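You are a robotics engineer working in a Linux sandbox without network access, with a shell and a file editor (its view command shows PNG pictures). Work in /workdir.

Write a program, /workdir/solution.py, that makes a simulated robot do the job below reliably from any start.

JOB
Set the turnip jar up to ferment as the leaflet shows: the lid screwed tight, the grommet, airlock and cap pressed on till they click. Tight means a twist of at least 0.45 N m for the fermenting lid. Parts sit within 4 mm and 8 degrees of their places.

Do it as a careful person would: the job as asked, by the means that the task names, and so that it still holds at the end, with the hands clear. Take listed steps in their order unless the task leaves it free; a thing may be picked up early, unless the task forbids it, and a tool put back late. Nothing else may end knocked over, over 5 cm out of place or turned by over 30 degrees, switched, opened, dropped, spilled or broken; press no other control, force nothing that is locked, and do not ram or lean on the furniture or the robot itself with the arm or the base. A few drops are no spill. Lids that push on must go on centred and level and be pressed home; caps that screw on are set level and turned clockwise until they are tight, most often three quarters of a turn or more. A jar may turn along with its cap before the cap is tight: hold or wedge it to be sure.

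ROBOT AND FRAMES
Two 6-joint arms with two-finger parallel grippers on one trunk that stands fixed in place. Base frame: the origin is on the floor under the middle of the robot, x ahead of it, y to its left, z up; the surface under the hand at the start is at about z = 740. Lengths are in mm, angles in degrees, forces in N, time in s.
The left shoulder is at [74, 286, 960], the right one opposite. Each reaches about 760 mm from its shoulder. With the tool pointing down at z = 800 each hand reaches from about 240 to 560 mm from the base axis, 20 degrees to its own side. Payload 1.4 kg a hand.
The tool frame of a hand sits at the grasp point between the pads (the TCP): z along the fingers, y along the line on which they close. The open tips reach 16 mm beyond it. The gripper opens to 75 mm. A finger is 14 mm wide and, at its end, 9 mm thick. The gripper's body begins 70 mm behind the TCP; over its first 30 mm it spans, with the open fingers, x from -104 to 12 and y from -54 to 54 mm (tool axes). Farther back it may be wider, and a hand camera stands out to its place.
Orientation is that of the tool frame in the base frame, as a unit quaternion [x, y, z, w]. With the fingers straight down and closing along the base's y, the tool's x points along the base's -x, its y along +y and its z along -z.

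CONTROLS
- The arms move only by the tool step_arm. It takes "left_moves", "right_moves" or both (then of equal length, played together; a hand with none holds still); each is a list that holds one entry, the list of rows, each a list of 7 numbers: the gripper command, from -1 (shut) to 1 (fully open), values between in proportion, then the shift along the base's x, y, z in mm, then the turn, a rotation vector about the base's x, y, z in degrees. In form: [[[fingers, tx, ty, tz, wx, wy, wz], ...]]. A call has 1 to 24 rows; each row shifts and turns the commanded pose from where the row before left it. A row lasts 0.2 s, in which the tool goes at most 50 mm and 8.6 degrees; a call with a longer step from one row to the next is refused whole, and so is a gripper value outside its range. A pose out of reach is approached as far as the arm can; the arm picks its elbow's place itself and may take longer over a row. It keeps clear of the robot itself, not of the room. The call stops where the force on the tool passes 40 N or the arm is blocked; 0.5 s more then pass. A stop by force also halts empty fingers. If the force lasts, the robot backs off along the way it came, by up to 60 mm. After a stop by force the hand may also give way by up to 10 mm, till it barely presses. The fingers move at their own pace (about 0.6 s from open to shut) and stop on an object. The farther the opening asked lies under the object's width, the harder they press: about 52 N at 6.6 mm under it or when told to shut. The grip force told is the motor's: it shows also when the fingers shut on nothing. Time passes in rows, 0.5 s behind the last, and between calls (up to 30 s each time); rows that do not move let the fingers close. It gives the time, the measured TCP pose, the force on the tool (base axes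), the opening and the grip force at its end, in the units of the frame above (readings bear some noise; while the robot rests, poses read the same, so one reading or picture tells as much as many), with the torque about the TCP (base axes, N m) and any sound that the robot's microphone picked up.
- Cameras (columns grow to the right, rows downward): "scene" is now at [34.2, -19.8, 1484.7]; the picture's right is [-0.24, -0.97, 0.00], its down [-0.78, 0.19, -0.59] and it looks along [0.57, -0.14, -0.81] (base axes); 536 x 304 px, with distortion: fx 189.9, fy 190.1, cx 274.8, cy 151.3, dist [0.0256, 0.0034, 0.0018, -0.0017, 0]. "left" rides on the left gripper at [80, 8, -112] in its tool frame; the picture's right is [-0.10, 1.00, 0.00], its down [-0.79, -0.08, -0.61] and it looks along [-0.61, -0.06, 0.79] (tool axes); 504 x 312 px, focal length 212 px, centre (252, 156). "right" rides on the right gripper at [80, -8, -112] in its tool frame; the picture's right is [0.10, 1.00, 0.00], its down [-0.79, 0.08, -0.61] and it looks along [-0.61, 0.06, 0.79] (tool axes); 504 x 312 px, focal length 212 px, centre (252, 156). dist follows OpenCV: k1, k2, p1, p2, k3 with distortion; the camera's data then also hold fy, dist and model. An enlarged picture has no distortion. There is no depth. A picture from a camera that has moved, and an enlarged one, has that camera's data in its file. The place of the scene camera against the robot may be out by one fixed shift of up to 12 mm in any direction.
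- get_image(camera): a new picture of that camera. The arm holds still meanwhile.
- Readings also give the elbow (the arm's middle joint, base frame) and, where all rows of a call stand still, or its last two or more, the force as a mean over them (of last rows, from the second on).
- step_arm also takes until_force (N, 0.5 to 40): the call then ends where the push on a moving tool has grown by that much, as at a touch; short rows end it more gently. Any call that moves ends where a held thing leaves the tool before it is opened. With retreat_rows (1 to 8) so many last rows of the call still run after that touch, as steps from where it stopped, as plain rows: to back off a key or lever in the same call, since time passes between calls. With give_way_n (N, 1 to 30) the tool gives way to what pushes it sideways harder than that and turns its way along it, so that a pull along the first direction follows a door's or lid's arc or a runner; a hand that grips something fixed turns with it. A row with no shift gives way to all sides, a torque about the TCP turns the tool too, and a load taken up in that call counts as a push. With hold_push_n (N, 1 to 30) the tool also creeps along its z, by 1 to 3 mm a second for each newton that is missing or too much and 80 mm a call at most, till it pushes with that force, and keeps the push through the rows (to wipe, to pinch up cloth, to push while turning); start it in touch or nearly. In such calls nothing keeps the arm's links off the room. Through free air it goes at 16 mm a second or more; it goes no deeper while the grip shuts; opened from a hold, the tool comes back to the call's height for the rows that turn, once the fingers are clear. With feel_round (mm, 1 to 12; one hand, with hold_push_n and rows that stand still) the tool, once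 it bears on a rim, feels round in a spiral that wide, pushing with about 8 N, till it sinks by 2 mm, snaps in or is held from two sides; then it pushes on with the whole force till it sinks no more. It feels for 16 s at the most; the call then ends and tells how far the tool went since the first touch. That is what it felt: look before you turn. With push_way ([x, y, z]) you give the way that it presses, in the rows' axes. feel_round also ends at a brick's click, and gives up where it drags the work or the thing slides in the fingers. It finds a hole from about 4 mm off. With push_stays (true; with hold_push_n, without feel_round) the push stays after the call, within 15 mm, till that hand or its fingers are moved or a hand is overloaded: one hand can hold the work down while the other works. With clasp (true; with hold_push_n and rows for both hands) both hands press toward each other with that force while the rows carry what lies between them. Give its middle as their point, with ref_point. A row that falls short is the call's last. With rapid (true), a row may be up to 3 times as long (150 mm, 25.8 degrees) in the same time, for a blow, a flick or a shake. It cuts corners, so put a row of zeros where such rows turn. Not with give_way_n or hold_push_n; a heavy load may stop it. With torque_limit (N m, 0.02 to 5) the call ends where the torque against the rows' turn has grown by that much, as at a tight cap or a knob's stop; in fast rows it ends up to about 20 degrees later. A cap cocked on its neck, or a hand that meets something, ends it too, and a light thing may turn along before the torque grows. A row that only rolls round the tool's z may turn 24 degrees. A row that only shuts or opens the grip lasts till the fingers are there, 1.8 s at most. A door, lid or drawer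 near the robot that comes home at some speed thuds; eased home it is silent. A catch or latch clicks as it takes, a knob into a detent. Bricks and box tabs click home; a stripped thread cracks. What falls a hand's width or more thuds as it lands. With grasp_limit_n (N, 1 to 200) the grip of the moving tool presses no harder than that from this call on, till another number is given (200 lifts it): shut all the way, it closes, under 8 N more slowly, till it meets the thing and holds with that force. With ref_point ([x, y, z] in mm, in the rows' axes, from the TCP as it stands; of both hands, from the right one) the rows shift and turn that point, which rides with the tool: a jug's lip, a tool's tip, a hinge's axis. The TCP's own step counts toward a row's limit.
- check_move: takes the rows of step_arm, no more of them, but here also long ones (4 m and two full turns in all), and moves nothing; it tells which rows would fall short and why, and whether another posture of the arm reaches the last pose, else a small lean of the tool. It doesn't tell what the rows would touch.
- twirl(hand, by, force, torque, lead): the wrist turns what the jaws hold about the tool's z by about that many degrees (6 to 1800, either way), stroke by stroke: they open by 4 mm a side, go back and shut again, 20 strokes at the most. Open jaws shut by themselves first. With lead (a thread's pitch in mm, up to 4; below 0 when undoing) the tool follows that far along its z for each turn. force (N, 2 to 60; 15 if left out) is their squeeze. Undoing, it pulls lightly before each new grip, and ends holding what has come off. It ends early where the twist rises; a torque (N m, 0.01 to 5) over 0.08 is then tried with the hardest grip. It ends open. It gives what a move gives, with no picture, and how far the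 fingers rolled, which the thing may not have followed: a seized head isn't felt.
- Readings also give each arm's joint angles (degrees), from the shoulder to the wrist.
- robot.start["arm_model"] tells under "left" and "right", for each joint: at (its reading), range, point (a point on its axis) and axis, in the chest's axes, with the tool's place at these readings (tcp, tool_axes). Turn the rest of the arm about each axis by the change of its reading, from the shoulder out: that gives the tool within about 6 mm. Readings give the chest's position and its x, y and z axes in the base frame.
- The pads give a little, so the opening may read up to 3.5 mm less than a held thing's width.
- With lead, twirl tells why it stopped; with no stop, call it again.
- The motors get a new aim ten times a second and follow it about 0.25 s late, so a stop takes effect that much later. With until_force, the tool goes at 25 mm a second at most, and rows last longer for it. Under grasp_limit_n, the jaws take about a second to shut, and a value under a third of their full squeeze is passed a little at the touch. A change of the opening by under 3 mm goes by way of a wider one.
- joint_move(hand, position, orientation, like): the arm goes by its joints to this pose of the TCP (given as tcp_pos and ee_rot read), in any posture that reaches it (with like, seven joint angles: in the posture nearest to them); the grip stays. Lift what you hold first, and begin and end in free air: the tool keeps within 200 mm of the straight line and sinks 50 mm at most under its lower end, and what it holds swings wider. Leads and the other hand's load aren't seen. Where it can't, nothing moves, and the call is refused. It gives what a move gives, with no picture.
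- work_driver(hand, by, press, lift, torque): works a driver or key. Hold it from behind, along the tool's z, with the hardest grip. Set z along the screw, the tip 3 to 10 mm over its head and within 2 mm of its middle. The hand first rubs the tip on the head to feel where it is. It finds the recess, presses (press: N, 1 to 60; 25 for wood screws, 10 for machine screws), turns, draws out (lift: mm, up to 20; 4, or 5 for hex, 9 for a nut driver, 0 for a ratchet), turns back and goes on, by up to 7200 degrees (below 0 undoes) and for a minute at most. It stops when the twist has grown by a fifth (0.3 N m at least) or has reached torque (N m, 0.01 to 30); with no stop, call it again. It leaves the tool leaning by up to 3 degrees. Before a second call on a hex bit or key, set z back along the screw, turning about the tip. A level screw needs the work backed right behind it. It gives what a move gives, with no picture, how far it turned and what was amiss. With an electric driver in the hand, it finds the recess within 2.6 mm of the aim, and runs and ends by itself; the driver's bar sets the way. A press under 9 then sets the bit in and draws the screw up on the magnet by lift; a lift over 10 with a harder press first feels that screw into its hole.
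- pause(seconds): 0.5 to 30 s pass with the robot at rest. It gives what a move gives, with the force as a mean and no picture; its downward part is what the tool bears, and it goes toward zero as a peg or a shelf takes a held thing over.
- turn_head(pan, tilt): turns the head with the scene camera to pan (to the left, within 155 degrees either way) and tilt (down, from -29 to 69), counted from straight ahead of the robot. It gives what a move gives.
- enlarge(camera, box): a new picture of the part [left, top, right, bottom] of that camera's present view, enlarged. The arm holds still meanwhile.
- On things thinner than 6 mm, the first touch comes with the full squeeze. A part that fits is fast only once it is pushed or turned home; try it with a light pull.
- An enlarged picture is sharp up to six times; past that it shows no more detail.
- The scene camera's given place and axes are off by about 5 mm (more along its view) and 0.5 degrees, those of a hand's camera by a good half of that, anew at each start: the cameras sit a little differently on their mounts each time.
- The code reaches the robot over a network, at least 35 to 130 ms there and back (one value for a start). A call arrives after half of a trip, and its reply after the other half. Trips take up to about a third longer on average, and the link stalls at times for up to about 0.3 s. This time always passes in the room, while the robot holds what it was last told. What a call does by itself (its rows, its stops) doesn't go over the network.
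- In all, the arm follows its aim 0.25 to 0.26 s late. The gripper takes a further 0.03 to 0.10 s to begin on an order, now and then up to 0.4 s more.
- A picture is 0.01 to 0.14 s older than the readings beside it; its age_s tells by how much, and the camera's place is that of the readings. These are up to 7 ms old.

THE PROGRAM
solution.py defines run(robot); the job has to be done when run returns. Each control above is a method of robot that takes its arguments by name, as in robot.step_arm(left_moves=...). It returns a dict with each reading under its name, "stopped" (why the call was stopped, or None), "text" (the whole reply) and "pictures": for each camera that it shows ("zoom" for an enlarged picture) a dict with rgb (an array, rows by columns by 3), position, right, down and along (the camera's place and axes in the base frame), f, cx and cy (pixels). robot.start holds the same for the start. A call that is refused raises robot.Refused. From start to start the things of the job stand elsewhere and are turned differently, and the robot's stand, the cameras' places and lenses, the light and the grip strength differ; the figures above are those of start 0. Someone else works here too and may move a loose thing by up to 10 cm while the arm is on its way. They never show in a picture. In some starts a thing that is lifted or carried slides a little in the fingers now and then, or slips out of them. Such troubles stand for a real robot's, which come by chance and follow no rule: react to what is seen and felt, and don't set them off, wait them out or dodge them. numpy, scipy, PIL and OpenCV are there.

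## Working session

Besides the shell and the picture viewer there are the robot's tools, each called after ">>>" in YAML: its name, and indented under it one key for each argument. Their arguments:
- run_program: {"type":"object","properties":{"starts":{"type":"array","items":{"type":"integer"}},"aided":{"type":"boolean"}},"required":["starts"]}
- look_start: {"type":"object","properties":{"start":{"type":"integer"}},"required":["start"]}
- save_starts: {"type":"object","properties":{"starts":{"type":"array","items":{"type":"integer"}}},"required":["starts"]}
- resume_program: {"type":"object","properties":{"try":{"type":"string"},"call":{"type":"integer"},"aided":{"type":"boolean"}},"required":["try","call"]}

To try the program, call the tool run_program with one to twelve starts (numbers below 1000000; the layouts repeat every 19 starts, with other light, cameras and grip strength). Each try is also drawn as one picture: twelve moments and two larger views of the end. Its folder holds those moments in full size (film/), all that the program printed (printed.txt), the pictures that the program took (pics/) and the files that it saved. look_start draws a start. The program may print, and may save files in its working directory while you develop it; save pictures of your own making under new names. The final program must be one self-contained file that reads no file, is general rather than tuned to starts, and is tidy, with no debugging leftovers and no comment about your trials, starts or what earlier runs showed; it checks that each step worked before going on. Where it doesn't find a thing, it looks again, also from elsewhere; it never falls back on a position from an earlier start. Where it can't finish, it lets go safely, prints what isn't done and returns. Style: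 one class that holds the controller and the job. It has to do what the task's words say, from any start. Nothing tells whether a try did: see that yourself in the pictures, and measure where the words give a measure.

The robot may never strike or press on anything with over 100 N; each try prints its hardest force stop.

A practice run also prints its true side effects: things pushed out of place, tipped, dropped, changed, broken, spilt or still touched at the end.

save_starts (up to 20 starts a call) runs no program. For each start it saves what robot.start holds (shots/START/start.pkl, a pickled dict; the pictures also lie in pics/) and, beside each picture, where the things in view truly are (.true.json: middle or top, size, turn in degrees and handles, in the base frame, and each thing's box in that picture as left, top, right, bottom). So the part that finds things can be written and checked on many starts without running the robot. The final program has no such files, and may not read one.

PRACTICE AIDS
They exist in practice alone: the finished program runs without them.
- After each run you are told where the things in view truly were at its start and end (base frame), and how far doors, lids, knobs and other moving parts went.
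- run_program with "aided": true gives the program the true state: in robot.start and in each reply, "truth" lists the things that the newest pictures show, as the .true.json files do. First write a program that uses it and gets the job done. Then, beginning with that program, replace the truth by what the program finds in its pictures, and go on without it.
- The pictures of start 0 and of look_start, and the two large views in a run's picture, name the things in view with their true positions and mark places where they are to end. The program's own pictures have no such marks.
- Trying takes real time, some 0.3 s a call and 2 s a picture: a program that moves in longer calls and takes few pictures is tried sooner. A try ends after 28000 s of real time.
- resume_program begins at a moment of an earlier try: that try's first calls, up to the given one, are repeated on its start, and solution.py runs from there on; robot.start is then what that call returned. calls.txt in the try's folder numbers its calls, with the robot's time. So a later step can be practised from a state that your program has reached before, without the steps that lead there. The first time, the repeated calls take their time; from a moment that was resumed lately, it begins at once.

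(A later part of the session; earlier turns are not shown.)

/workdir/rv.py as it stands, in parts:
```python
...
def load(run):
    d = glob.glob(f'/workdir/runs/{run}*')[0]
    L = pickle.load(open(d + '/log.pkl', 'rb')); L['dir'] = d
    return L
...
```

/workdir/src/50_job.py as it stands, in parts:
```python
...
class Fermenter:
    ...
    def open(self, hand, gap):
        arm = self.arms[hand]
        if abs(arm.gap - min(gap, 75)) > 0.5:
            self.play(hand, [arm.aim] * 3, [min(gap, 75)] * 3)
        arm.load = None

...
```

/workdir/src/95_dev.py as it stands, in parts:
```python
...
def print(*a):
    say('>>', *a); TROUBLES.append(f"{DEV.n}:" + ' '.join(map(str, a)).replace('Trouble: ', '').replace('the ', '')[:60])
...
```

```bash
cd /workdir && ls runs/023_start6 | head -40; cat runs/023_start6/printed.txt | tail -20; grep -n -i "snap\|pop" runs/*/dev.txt | head -30; python - <<'P'
import pickle
L=pickle.load(open('runs/023_start6/log.pkl','rb'))
print(L['first'])
for i,(c,k,r) in enumerate(L['log']):
    if r.get('heard'): print(i+1+L['first'],c,r['heard'], r['text'][-400:])
P
```

```text
calls.txt
dev.txt
film
film.png
log.pkl
pics
printed.txt
solution.py
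state_000.pkl
state_045.pkl
state_079.pkl
state_113.pkl
state_147.pkl
state_150.pkl
state_189.pkl
state_225.pkl
state_300.pkl
state_325.pkl
state_376.pkl
state_413.pkl
state_450.pkl
state_498.pkl
state_528.pkl
state_547.pkl
state_566.pkl
state_585.pkl
state_604.pkl
state_623.pkl
495:cap has not gone home | 526:cup is not where it was seen | 545:cup is not where it was seen | 564:cup is not where it was seen | 583:cup is not where it was seen | 602:cup is not where it was seen | 621:cup is not where it was seen | 640:cup is not where it was seen | 651:Not done: cap
runs/023_start6/dev.txt:117:[372] HEARD snap
runs/023_start6/dev.txt:132:[409] HEARD snap, pop
0
372 step_arm snap ]
right_moment: [0.12, 0.04, -0.02]
right_finger_gap: 24.9
right_grip_force: 55.0
right_joint angles: [41.9, 19.5, 0.0, 99.1, 24.6, 91.8, -2.0]
right_elbow: [142.9, -226.9, 1210.7]
right joints allow a turn about the tool's z of: [120.0, -120.0]
chest position: [-0.0, 0.1, 959.9]
chest axes: [[1.0, 0.0, 0.0], [0.0, 1.0, 0.0], [0.0, 0.0, 1.0]]
head pan, tilt: [0.1, 60.0]
heard: snap
stops so far: 3
409 step_arm snap, pop t_moment: [0.02, -0.03, -0.05]
right_finger_gap: 34.9
right_grip_force: 53.9
right_joint angles: [41.2, 25.1, 0.0, 82.7, 41.2, 90.2, -1.9]
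right_elbow: [159.7, -212.0, 1203.0]
right joints allow a turn about the tool's z of: [120.0, -120.0]
chest position: [-0.0, 0.1, 959.9]
chest axes: [[1.0, 0.0, 0.0], [0.0, 1.0, 0.0], [0.0, 0.0, 1.0]]
head pan, tilt: [0.1, 60.0]
heard: snap, pop
stops so far: 3
493 step_arm thud 
right_moment: [-0.01, -0.08, -0.02]
right_finger_gap: 56.1
right_grip_force: 0.0
right_joint angles: [37.7, 29.5, 0.0, 68.2, 54.1, 80.5, -1.5]
right_elbow: [179.2, -207.5, 1192.0]
right joints allow a turn about the tool's z of: [120.0, -120.0]
chest position: [-0.0, 0.1, 959.9]
chest axes: [[1.0, 0.0, 0.0], [0.0, 1.0, 0.0], [0.0, 0.0, 1.0]]
head pan, tilt: [0.1, 60.0]
heard: thud
stops so far: 3
```

```bash
cd /workdir && cat runs/023_start6/dev.txt | cut -c1-190 | sed -n '/--- step 5 grommet/,/--- step 7/p' | tail -75; cat tr.py
```

```text
[225] --- step 5 grommet 392s cpu71
[240] stroke right first110 span110 tilt30 turned109 [0.17, 0.15, 0.13, 0.09, 0.11] [('jar', 815.0, -82.0), ('lid', 900.0, -85.0)]
[255] stroke right first110 span110 tilt30 turned109 [0.18, 0.15, 0.14, 0.12, 0.11] [('jar', 815.0, -82.0), ('lid', 899.0, 165.0)]
[270] stroke right first110 span110 tilt30 turned109 [0.11, 0.15, 0.16, 0.11, 0.12] [('jar', 815.0, -82.0), ('lid', 897.0, 54.0)]
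[285] stroke right first110 span110 tilt30 turned109 [0.13, 0.13, 0.1, 0.12, 0.15] [('jar', 815.0, -82.0), ('lid', 896.0, -56.0)]
[300] stroke right first110 span110 tilt30 turned108 [0.17, 0.17, 0.16, 0.12, 0.44] [('jar', 815.0, -87.0), ('lid', 895.0, -166.0)]
[300] --- step 5 grommet 564s cpu73
[309] survey gro cup bel_T165 cap jar [406.8   9.5 816.1] 92.0
[309] hold {'cost': 0.6, 'hand': 'left', 'by': 0.0, 'aslant': 10.0, 'tilt': 40.0}
[313] handle gap 12.2 [('jar', 815.0, -86.0), ('lid', 895.0, -164.0)]
[323] stroke right first100 span110 tilt20 turned2 [0.92] [('jar', 815.0, -86.0), ('lid', 895.0, -165.0)]
[325] --- step 5 grommet 610s cpu76
[335] survey gro cup bel_T165 cap jar [408.2  10.  816.1] 93.0
[338] inspect grommet sc0.83/1.00 [ 379.7 -105.1  758.5] T0.0 err[-1.3 -1.1  0.5] T0 y-91
[338] pick grommet hd20 right [9.3 0. ] tilt40 cost-1.1 to hd40 
[342] inspect grommet sc0.87/1.00 [ 378.5 -105.4  758.6] T0.0 err[-2.5 -1.4  0.6] T0 y-91
[347] load sc0.92/0.73 n1 gap 24.9 [ 5.1  0.2 15. ] phi40 [ 377.2 -107.5  795.6] T0.9 err[-2.8 -3.5  0.6] T1 y-91
[347] onward right [9.3 0. ] tilt40 cost0.2 to hd40 
[349] sight lid sc0.87/1.00 [410.5   8.6 896.3] T0.6 err[-0.5 -3.4  1.3] T0 y-165
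[352] load sc0.92/0.72 n1 gap 24.9 [ 4.6  0.1 15.5] phi40 [413.6   9.6 934. ] T0.2 err[-0.4 -2.4  1. ] T1 y-72
[353] refit lid sc0.78/0.91 [409.6   9.5 896.3] T0.8 err[-1.4 -2.5  1.3] T0 y-165 
[355] enter True [-0.3 -0.7  2.8] 11.0
[356]   lean 3.0  [-1.1 -0.7  0.7] [-1.0, -0.9, 1.9] [408.6   8.9 915.1] T0.6 err[-1.4 -3.1  0.1] T1 y-71
[357]   lean 6.0  [-1.2 -1.1 -0.1] [-1.2, -0.6, 5.4] [408.5   8.5 914.2] T0.4 err[-1.5 -2.5 -0.8] T1 y-71
[358]   lean 9.0  [-1.8 -1.5 -0.7] [-0.8, -0.5, 8.1] [407.9   8.  913.6] T0.1 err[-2.1 -3.  -0.4] T1 y-72
[359]   lean 12.0  [-2.7 -2.6 -2.4] [-1.3, -1.5, 11.1] [406.9   6.9 911.9] T0.2 err[-3.1 -4.1 -2.1] T1 y-72
[360]   lean 15.0  [-3.2 -2.8 -3.2] [-0.7, -2.1, 14.6] [406.4   6.8 911.1] T0.5 err[-3.6 -4.2 -2.9] T0 y-72
[361]   lean 18.0  [-3.4 -3.1 -3.6] [-0.8, -1.2, 16.8] [406.    6.3 910.6] T0.9 err[-4.  -5.7 -3.4] T0 y-72
[362] STOPPED stopped in row 9 (right hand): the arm was blocked (hand on something outside); the commanded pose is now the measured one
[362]   lean 21.0  [-0.7 -0.8 -0.2] [0.0, -0.4, 4.0] [408.9   8.9 914.1] T0.8 err[-1.1 -3.1  0.1] T0 y-72
[363] STOPPED stopped in row 12 (right hand): the arm was blocked (hand on something outside); the commanded pose is now the measured one
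[363]   lean 24.0  [-1.3 -1.3 -1. ] [-1.6, -0.8, 5.6] [408.2   8.2 913.3] T0.9 err[-1.8 -3.8 -0.7] T0 y-72
[364] STOPPED stopped in row 10 (right hand): the arm was blocked (hand on something outside); the commanded pose is now the measured one
[364]   lean 26.0  [-1.  -1.  -0.8] [-1.0, 0.3, 4.7] [408.4   8.4 913.4] T1.3 err[-1.6 -3.6 -0.6] T0 y-72
[371]   lean 3.0  [-2.6 -2.4 -4.4] [-0.3, -0.4, 2.4] [409.8   9.3 913.6] T0.1 err[-0.2 -2.7 -1.4] T0 y-70
[372] HEARD snap
[372]   lean 6.0  [-2.9 -2.8 -6.2] [1.0, 0.1, 4.6] [409.5   8.9 911.8] T0.1 err[-0.5 -3.1 -2.2] T0 y-70
[376] refit lid sc0.85/0.35 [409.7  10.2 896.6] T0.9 err[-0.3 -1.8  1.6] T0 y-165 
[376] confirm grommet sc0.91/0.82 off [ 0.2 -0.2  0.2] [409.9  10.  914.8] T0.9 err[-0.1 -2.   0.8] T0 y-70 high sc0.37/0.84 [-0.1 -0.5  5. ]
[376] --- step 6 cup 708s cpu81
[385] survey cup bel_T165 cap jar [409.7  10.2 815.6] 93.0
[388] inspect cup sc0.82/1.00 [ 610.1 -286.8  778.4] T1.6 err[ 3.1 -3.8 -3.6] T0 y-83
[388] pick cup hd-0 right [5.9 0. ] tilt30 cost-1.5 to hd40 
[392] inspect cup sc0.76/1.00 [ 608.  -287.4  779.9] T1.5 err[ 1.  -4.4 -2.1] T0 y-83
[397] load sc0.83/0.63 n1 gap 34.9 [ 7.8  0.1 13.5] phi33 [ 601.  -288.6  803.2] T3.0 err[ 1.  -5.6 -0.8] T2 y-83
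[397] onward right [5.9 0. ] tilt35 cost0.8 to hd40 
[400] sight lid sc0.87/0.77 [409.8  11.1 896. ] T0.9 err[-0.2 -0.9  1. ] T0 y-165
[403] load sc0.86/0.62 n1 gap 34.9 [ 7.2  0.1 13.8] phi33 [412.3   9.7 968.3] T0.3 err[ 2.3 -1.3  0.3] T1 y-43
[404] refit lid sc0.77/0.67 [410.8   9.5 895.9] T0.7 err[ 0.8 -2.5  0.9] T0 y-165 
[408] enter True [ 0.4  0.1 13.4] 19.0
[409] HEARD snap, pop
[409]   lean 3.0  [ 0.   0.3 -0.5] [-1.4, -1.3, 1.5] [410.9   9.8 940.1] T0.2 err[ 0.9 -1.2  0.1] T1 y-43
[413] refit lid sc0.59/0.40 [409.6  10.  896. ] T0.5 err[-0.4 -2.   1. ] T0 y-165 
[413] confirm cup sc0.83/0.96 off [ 2.5  1.3 -0.8] [412.1  11.2 939.9] T0.9 err[ 2.1 -0.8 -1.1] T0 y-44 high sc0.36/0.92 [1.7 0.4 5.3]
[413] --- step 7 bell 770s cpu86
import sys
from rv import *
L=load(sys.argv[1]); a,b=int(sys.argv[2]),int(sys.argv[3]); h=sys.argv[4] if len(sys.argv)>4 else None
for n in range(a,b+1):
    if not 0<=n-1-L['first']<len(L['log']): continue
    c,k,r=L['log'][n-1-L['first']]
    if c not in('step_arm','pause'): continue
    for hand in SIDES:
        if hand+'_moves' in k or hand==h:
            rows=np.array(k[hand+'_moves'][0]) if hand+'_moves' in k else np.zeros((0,7))
            tt=[(t['name'].split()[-1][:3],t['centre'],t['tilt'],t['yaw']) for t in r.get('truth') or [] if any(w in t['name'] for w in sys.argv[5:])]
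            print(n,hand[0],len(rows),rows[:,1:4].sum(0),'pos',r[hand+'_tcp_pos'],'F',r[hand+'_force'],'M',r[hand+'_moment'],'gap',r[hand+'_finger_gap'],(r['stopped'] or '')[:60],*tt)
```

```bash
cd /workdir && python - <<'P'
import pickle
L=pickle.load(open('runs/023_start6/log.pkl','rb'))
for i,(c,k,r) in enumerate(L['log']):
    n=i+1
    if 354<=n<=380 or 404<=n<=425 or 476<=n<=500:
        T=[(t['name'].split()[-1][:3],t['centre'],t['tilt']) for t in r.get('truth') or [] if any(w in t['name'] for w in ('grommet','cup','cap'))]
        print(n,c[:5],r.get('heard') or '',r['right_force'],T)
print(L['log'][408][2]['truth'][0])
P
sed -n 405,412p runs/023_start6/calls.txt | cut -c1-200
```

```text
354 step_  [0.0, 0.1, 0.2] [('gro', [411.0, 12.0, 927.0], 1), ('cup', [607.0, -283.0, 782.0], 0), ('cap', [448.0, -335.0, 752.0], 13)]
355 step_  [0.2, -0.1, -1.4] [('gro', [410.0, 11.0, 916.0], 1), ('cup', [607.0, -283.0, 782.0], 0), ('cap', [448.0, -335.0, 752.0], 13)]
356 step_  [-1.0, -0.9, 1.9] [('gro', [410.0, 12.0, 915.0], 1), ('cup', [607.0, -283.0, 782.0], 0), ('cap', [448.0, -335.0, 752.0], 13)]
357 step_  [-1.2, -0.6, 5.4] [('gro', [410.0, 11.0, 915.0], 1), ('cup', [607.0, -283.0, 782.0], 0), ('cap', [448.0, -335.0, 752.0], 13)]
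358 step_  [-0.8, -0.5, 8.1] [('gro', [410.0, 11.0, 914.0], 1), ('cup', [607.0, -283.0, 782.0], 0), ('cap', [448.0, -335.0, 752.0], 13)]
359 step_  [-1.3, -1.5, 11.1] [('gro', [410.0, 11.0, 914.0], 1), ('cup', [607.0, -283.0, 782.0], 0), ('cap', [448.0, -335.0, 752.0], 13)]
360 step_  [-0.7, -2.1, 14.6] [('gro', [410.0, 11.0, 914.0], 0), ('cup', [607.0, -283.0, 782.0], 0), ('cap', [448.0, -335.0, 752.0], 13)]
361 step_  [-0.8, -1.2, 16.8] [('gro', [410.0, 12.0, 914.0], 0), ('cup', [607.0, -283.0, 782.0], 0), ('cap', [448.0, -335.0, 752.0], 13)]
362 step_  [0.0, -0.4, 4.0] [('gro', [410.0, 12.0, 914.0], 0), ('cup', [607.0, -283.0, 782.0], 0), ('cap', [448.0, -335.0, 752.0], 13)]
363 step_  [-1.6, -0.8, 5.6] [('gro', [410.0, 12.0, 914.0], 0), ('cup', [607.0, -283.0, 782.0], 0), ('cap', [448.0, -335.0, 752.0], 13)]
364 step_  [-1.0, 0.3, 4.7] [('gro', [410.0, 12.0, 914.0], 0), ('cup', [607.0, -283.0, 782.0], 0), ('cap', [448.0, -335.0, 752.0], 13)]
365 step_  [-1.7, -0.8, -0.9] [('gro', [410.0, 11.0, 915.0], 1), ('cup', [607.0, -283.0, 782.0], 0), ('cap', [448.0, -335.0, 752.0], 13)]
366 step_  [1.1, 0.8, -0.1] [('gro', [410.0, 11.0, 915.0], 0), ('cup', [607.0, -283.0, 782.0], 0), ('cap', [448.0, -335.0, 752.0], 13)]
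367 step_  [-0.3, 0.6, 1.6] [('gro', [410.0, 11.0, 915.0], 0), ('cup', [607.0, -283.0, 782.0], 0), ('cap', [448.0, -335.0, 752.0], 13)]
368 step_  [1.3, 1.2, 1.0] [('gro', [410.0, 11.0, 915.0], 0), ('cup', [607.0, -283.0, 782.0], 0), ('cap', [448.0, -335.0, 752.0], 13)]
369 step_  [-0.2, 0.1, -0.6] [('gro', [410.0, 11.0, 915.0], 0), ('cup', [607.0, -283.0, 782.0], 0), ('cap', [448.0, -335.0, 752.0], 13)]
370 step_  [0.0, -0.5, 0.9] [('gro', [410.0, 12.0, 915.0], 0), ('cup', [607.0, -283.0, 782.0], 0), ('cap', [448.0, -335.0, 752.0], 13)]
371 step_  [-0.3, -0.4, 2.4] [('gro', [410.0, 12.0, 915.0], 0), ('cup', [607.0, -283.0, 782.0], 0), ('cap', [448.0, -335.0, 752.0], 13)]
372 step_ snap [1.0, 0.1, 4.6] [('gro', [410.0, 12.0, 914.0], 0), ('cup', [607.0, -283.0, 782.0], 0), ('cap', [448.0, -335.0, 752.0], 13)]
373 step_  [0.8, 0.4, 1.3] [('gro', [410.0, 12.0, 914.0], 0), ('cup', [607.0, -283.0, 782.0], 0), ('cap', [448.0, -335.0, 752.0], 13)]
374 step_  [0.3, -0.5, 0.1] [('gro', [410.0, 12.0, 914.0], 0), ('cup', [607.0, -283.0, 782.0], 0), ('cap', [448.0, -335.0, 752.0], 13)]
375 step_  [-0.7, -0.6, -3.3] [('gro', [410.0, 12.0, 914.0], 0), ('cup', [607.0, -283.0, 782.0], 0), ('cap', [448.0, -335.0, 752.0], 13)]
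405 753.3 s step_arm
406 756.1 s step_arm
407 759.0 s step_arm
408 762.0 s step_arm
409 764.3 s step_arm
410 766.2 s step_arm
411 767.6 s step_arm
412 770.5 s step_armTraceback (most recent call last):
  File "<stdin>", line 7, in <module>
KeyError: 'right_force'
```

```bash
cd /workdir && python - <<'P'
import pickle
L=pickle.load(open('runs/023_start6/log.pkl','rb'))
for i,(c,k,r) in enumerate(L['log']):
    n=i+1
    if 375<=n<=378 or 404<=n<=416 or 446<=n<=452 or 476<=n<=500:
        T=[(t['name'].split()[-1][:3],t['centre'],t['tilt']) for t in r.get('truth') or [] if any(w in t['name'] for w in ('grommet','cup','cap'))]
        print(n,c[:5],r.get('heard') or '',r.get('right_force'),T)
print(L['log'][408][2]['truth'][0])
P
```

```text
375 step_  [-0.7, -0.6, -3.3] [('gro', [410.0, 12.0, 914.0], 0), ('cup', [607.0, -283.0, 782.0], 0), ('cap', [448.0, -335.0, 752.0], 13)]
376 enlar  None [('gro', [410.0, 12.0, 914.0], 0), ('cup', [607.0, -283.0, 782.0], 0), ('cap', [448.0, -335.0, 752.0], 13)]
377 step_  [2.0, 1.2, 2.7] [('gro', [410.0, 12.0, 914.0], 0), ('cup', [607.0, -283.0, 782.0], 0), ('cap', [448.0, -335.0, 752.0], 13)]
378 enlar  None [('gro', [410.0, 12.0, 914.0], 0), ('cup', [607.0, -283.0, 782.0], 0), ('cap', [448.0, -335.0, 752.0], 13)]
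404 enlar  None [('gro', [410.0, 12.0, 914.0], 0), ('cup', [410.0, 11.0, 968.0], 1), ('cap', [448.0, -335.0, 752.0], 13)]
405 step_  [2.0, 2.3, 1.0] [('gro', [410.0, 12.0, 914.0], 0), ('cup', [409.0, 10.0, 960.0], 1), ('cap', [448.0, -335.0, 752.0], 13)]
406 step_  [0.1, 0.1, 0.1] [('gro', [410.0, 12.0, 914.0], 0), ('cup', [409.0, 12.0, 969.0], 2), ('cap', [448.0, -335.0, 752.0], 13)]
407 step_  [0.6, 0.9, -0.3] [('gro', [410.0, 12.0, 914.0], 0), ('cup', [410.0, 12.0, 961.0], 1), ('cap', [448.0, -335.0, 752.0], 13)]
408 step_  [1.3, 0.2, 0.2] [('gro', [410.0, 12.0, 914.0], 0), ('cup', [410.0, 11.0, 954.0], 1), ('cap', [448.0, -335.0, 752.0], 13)]
409 step_ snap, pop [-1.4, -1.3, 1.5] [('gro', [410.0, 12.0, 914.0], 1), ('cup', [410.0, 11.0, 940.0], 1), ('cap', [448.0, -335.0, 752.0], 13)]
410 step_  [-2.1, -1.8, -0.4] [('gro', [410.0, 12.0, 917.0], 1), ('cup', [410.0, 11.0, 943.0], 1), ('cap', [448.0, -335.0, 752.0], 13)]
411 step_  [-2.1, -1.9, -0.5] [('gro', [410.0, 12.0, 915.0], 0), ('cup', [410.0, 12.0, 941.0], 0), ('cap', [448.0, -335.0, 752.0], 13)]
412 step_  [-3.8, -2.7, -2.7] [('gro', [410.0, 12.0, 915.0], 0), ('cup', [410.0, 12.0, 941.0], 0), ('cap', [448.0, -335.0, 752.0], 13)]
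413 enlar  None [('gro', [410.0, 12.0, 915.0], 0), ('cup', [410.0, 12.0, 941.0], 0), ('cap', [448.0, -335.0, 752.0], 13)]
414 step_  [2.4, 1.1, 2.7] [('gro', [410.0, 12.0, 915.0], 0), ('cup', [410.0, 12.0, 941.0], 0), ('cap', [448.0, -335.0, 752.0], 13)]
415 enlar  None [('gro', [410.0, 12.0, 915.0], 0), ('cup', [410.0, 12.0, 941.0], 0), ('cap', [448.0, -335.0, 752.0], 13)]
416 enlar  None [('gro', [410.0, 12.0, 915.0], 0), ('cup', [410.0, 12.0, 941.0], 0), ('cap', [448.0, -335.0, 752.0], 13)]
446 step_  [-2.3, -1.7, -1.3] [('gro', [410.0, 12.0, 915.0], 0), ('cup', [410.0, 12.0, 941.0], 0), ('cap', [448.0, -335.0, 752.0], 13)]
447 step_  [-0.9, -1.6, -0.6] [('gro', [410.0, 12.0, 915.0], 0), ('cup', [410.0, 12.0, 941.0], 0), ('cap', [448.0, -335.0, 752.0], 13)]
448 step_  [-1.3, -0.6, -0.4] [('gro', [410.0, 12.0, 915.0], 0), ('cup', [410.0, 12.0, 941.0], 0), ('cap', [448.0, -335.0, 752.0], 13)]
449 step_  [-4.9, -5.2, -4.2] [('gro', [410.0, 12.0, 915.0], 0), ('cup', [410.0, 12.0, 941.0], 0), ('cap', [448.0, -335.0, 752.0], 13)]
450 enlar  None [('gro', [410.0, 12.0, 915.0], 0), ('cup', [410.0, 12.0, 941.0], 0), ('cap', [448.0, -335.0, 752.0], 13)]
451 step_  [3.1, 1.2, 3.3] [('gro', [410.0, 12.0, 915.0], 0), ('cup', [410.0, 12.0, 941.0], 0), ('cap', [448.0, -335.0, 752.0], 13)]
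452 enlar  None [('gro', [410.0, 12.0, 915.0], 0), ('cup', [410.0, 12.0, 941.0], 0), ('cap', [448.0, -335.0, 752.0], 13)]
476 step_  [-0.8, -0.6, -1.2] [('gro', [410.0, 12.0, 915.0], 0), ('cup', [410.0, 12.0, 941.0], 0), ('cap', [411.0, 13.0, 985.0], 1)]
477 enlar  None [('gro', [410.0, 12.0, 915.0], 0), ('cup', [410.0, 12.0, 941.0], 0), ('cap', [411.0, 13.0, 985.0], 1)]
478 enlar  None [('gro', [410.0, 12.0, 915.0], 0), ('cup', [410.0, 12.0, 941.0], 0), ('cap', [411.0, 13.0, 985.0], 1)]
479 step_  [-0.3, 0.2, -0.7] [('gro', [410.0, 12.0, 915.0], 0), ('cup', [411.0, 12.0, 941.0], 0), ('cap', [413.0, 16.0, 985.0], 6)]
480 step_  [0.5, 0.5, 3.0] [('gro', [411.0, 12.0, 914.0], 3), ('cup', [412.0, 12.0, 941.0], 3), ('cap', [417.0, 17.0, 984.0], 8)]
481 step_  [1.2, -1.2, 3.1] [('gro', [410.0, 11.0, 914.0], 3), ('cup', [411.0, 10.0, 941.0], 4), ('cap', [415.0, 14.0, 983.0], 6)]
482 step_  [-1.6, -2.6, 2.1] [('gro', [410.0, 11.0, 914.0], 3), ('cup', [411.0, 10.0, 941.0], 3), ('cap', [416.0, 14.0, 983.0], 6)]
483 step_  [-1.3, -0.7, 5.9] [('gro', [411.0, 12.0, 914.0], 2), ('cup', [412.0, 11.0, 940.0], 2), ('cap', [417.0, 17.0, 983.0], 8)]
484 step_  [-3.1, -2.9, 8.0] [('gro', [411.0, 12.0, 914.0], 2), ('cup', [411.0, 11.0, 940.0], 2), ('cap', [417.0, 18.0, 983.0], 8)]
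485 step_  [-3.0, -3.6, 10.1] [('gro', [411.0, 12.0, 914.0], 2), ('cup', [411.0, 11.0, 940.0], 2), ('cap', [417.0, 19.0, 983.0], 8)]
486 step_  [-2.7, -2.1, 14.1] [('gro', [411.0, 12.0, 914.0], 2), ('cup', [411.0, 11.0, 940.0], 2), ('cap', [417.0, 18.0, 983.0], 8)]
487 step_  [-3.0, -1.7, 17.2] [('gro', [411.0, 12.0, 914.0], 2), ('cup', [411.0, 11.0, 940.0], 2), ('cap', [418.0, 19.0, 983.0], 8)]
488 step_  [-1.6, -1.2, 20.7] [('gro', [411.0, 12.0, 914.0], 3), ('cup', [412.0, 11.0, 940.0], 3), ('cap', [419.0, 19.0, 982.0], 6)]
489 step_  [-2.6, -1.3, 21.7] [('gro', [411.0, 12.0, 914.0], 4), ('cup', [412.0, 11.0, 941.0], 4), ('cap', [420.0, 19.0, 982.0], 6)]
490 step_  [-0.7, -0.5, 23.9] [('gro', [411.0, 11.0, 914.0], 4), ('cup', [412.0, 10.0, 941.0], 4), ('cap', [420.0, 19.0, 981.0], 5)]
491 step_  [-1.7, -0.6, 24.4] [('gro', [411.0, 11.0, 914.0], 5), ('cup', [413.0, 10.0, 941.0], 5), ('cap', [422.0, 19.0, 981.0], 6)]
492 step_  [-1.0, -1.7, 0.2] [('gro', [410.0, 11.0, 915.0], 3), ('cup', [411.0, 10.0, 941.0], 3), ('cap', [418.0, 18.0, 983.0], 8)]
493 step_ thud [-1.8, -1.0, -1.2] [('gro', [410.0, 12.0, 915.0], 0), ('cup', [410.0, 12.0, 941.0], 0), ('cap', [649.0, 45.0, 761.0], 91)]
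494 step_  [-6.8, -5.9, -4.5] [('gro', [410.0, 12.0, 915.0], 0), ('cup', [410.0, 12.0, 941.0], 0), ('cap', [691.0, -326.0, 761.0], 90)]
495 enlar  None [('gro', [410.0, 12.0, 915.0], 0), ('cup', [410.0, 12.0, 941.0], 0), ('cap', [691.0, -329.0, 761.0], 90)]
496 step_  [-2.6, -1.6, -3.3] [('gro', [410.0, 12.0, 915.0], 0), ('cup', [410.0, 12.0, 941.0], 0), ('cap', [694.0, -359.0, 761.0], 90)]
497 step_  [-2.8, -1.6, -2.0] [('gro', [410.0, 12.0, 915.0], 0), ('cup', [410.0, 12.0, 941.0], 0), ('cap', [694.0, -359.0, 761.0], 90)]
498 step_  [-5.2, -3.7, -3.4] [('gro', [410.0, 12.0, 915.0], 0), ('cup', [410.0, 12.0, 941.0], 0), ('cap', [694.0, -359.0, 761.0], 90)]
499 step_  [2.3, 0.9, 2.7] [('gro', [410.0, 12.0, 915.0], 0), ('cup', [410.0, 12.0, 941.0], 0), ('cap', [694.0, -359.0, 761.0], 90)]
500 enlar  None [('gro', [410.0, 12.0, 915.0], 0), ('cup', [410.0, 12.0, 941.0], 0), ('cap', [694.0, -359.0, 761.0], 90)]
{'name': 'turnip jar', 'centre': [409.0, 33.0, 815.0], 'size': [147.0, 104.0, 150.0], 'yaw': -86.0, 'tilt': 0, 'foot_top_z': [740.0, 890.0]}
```

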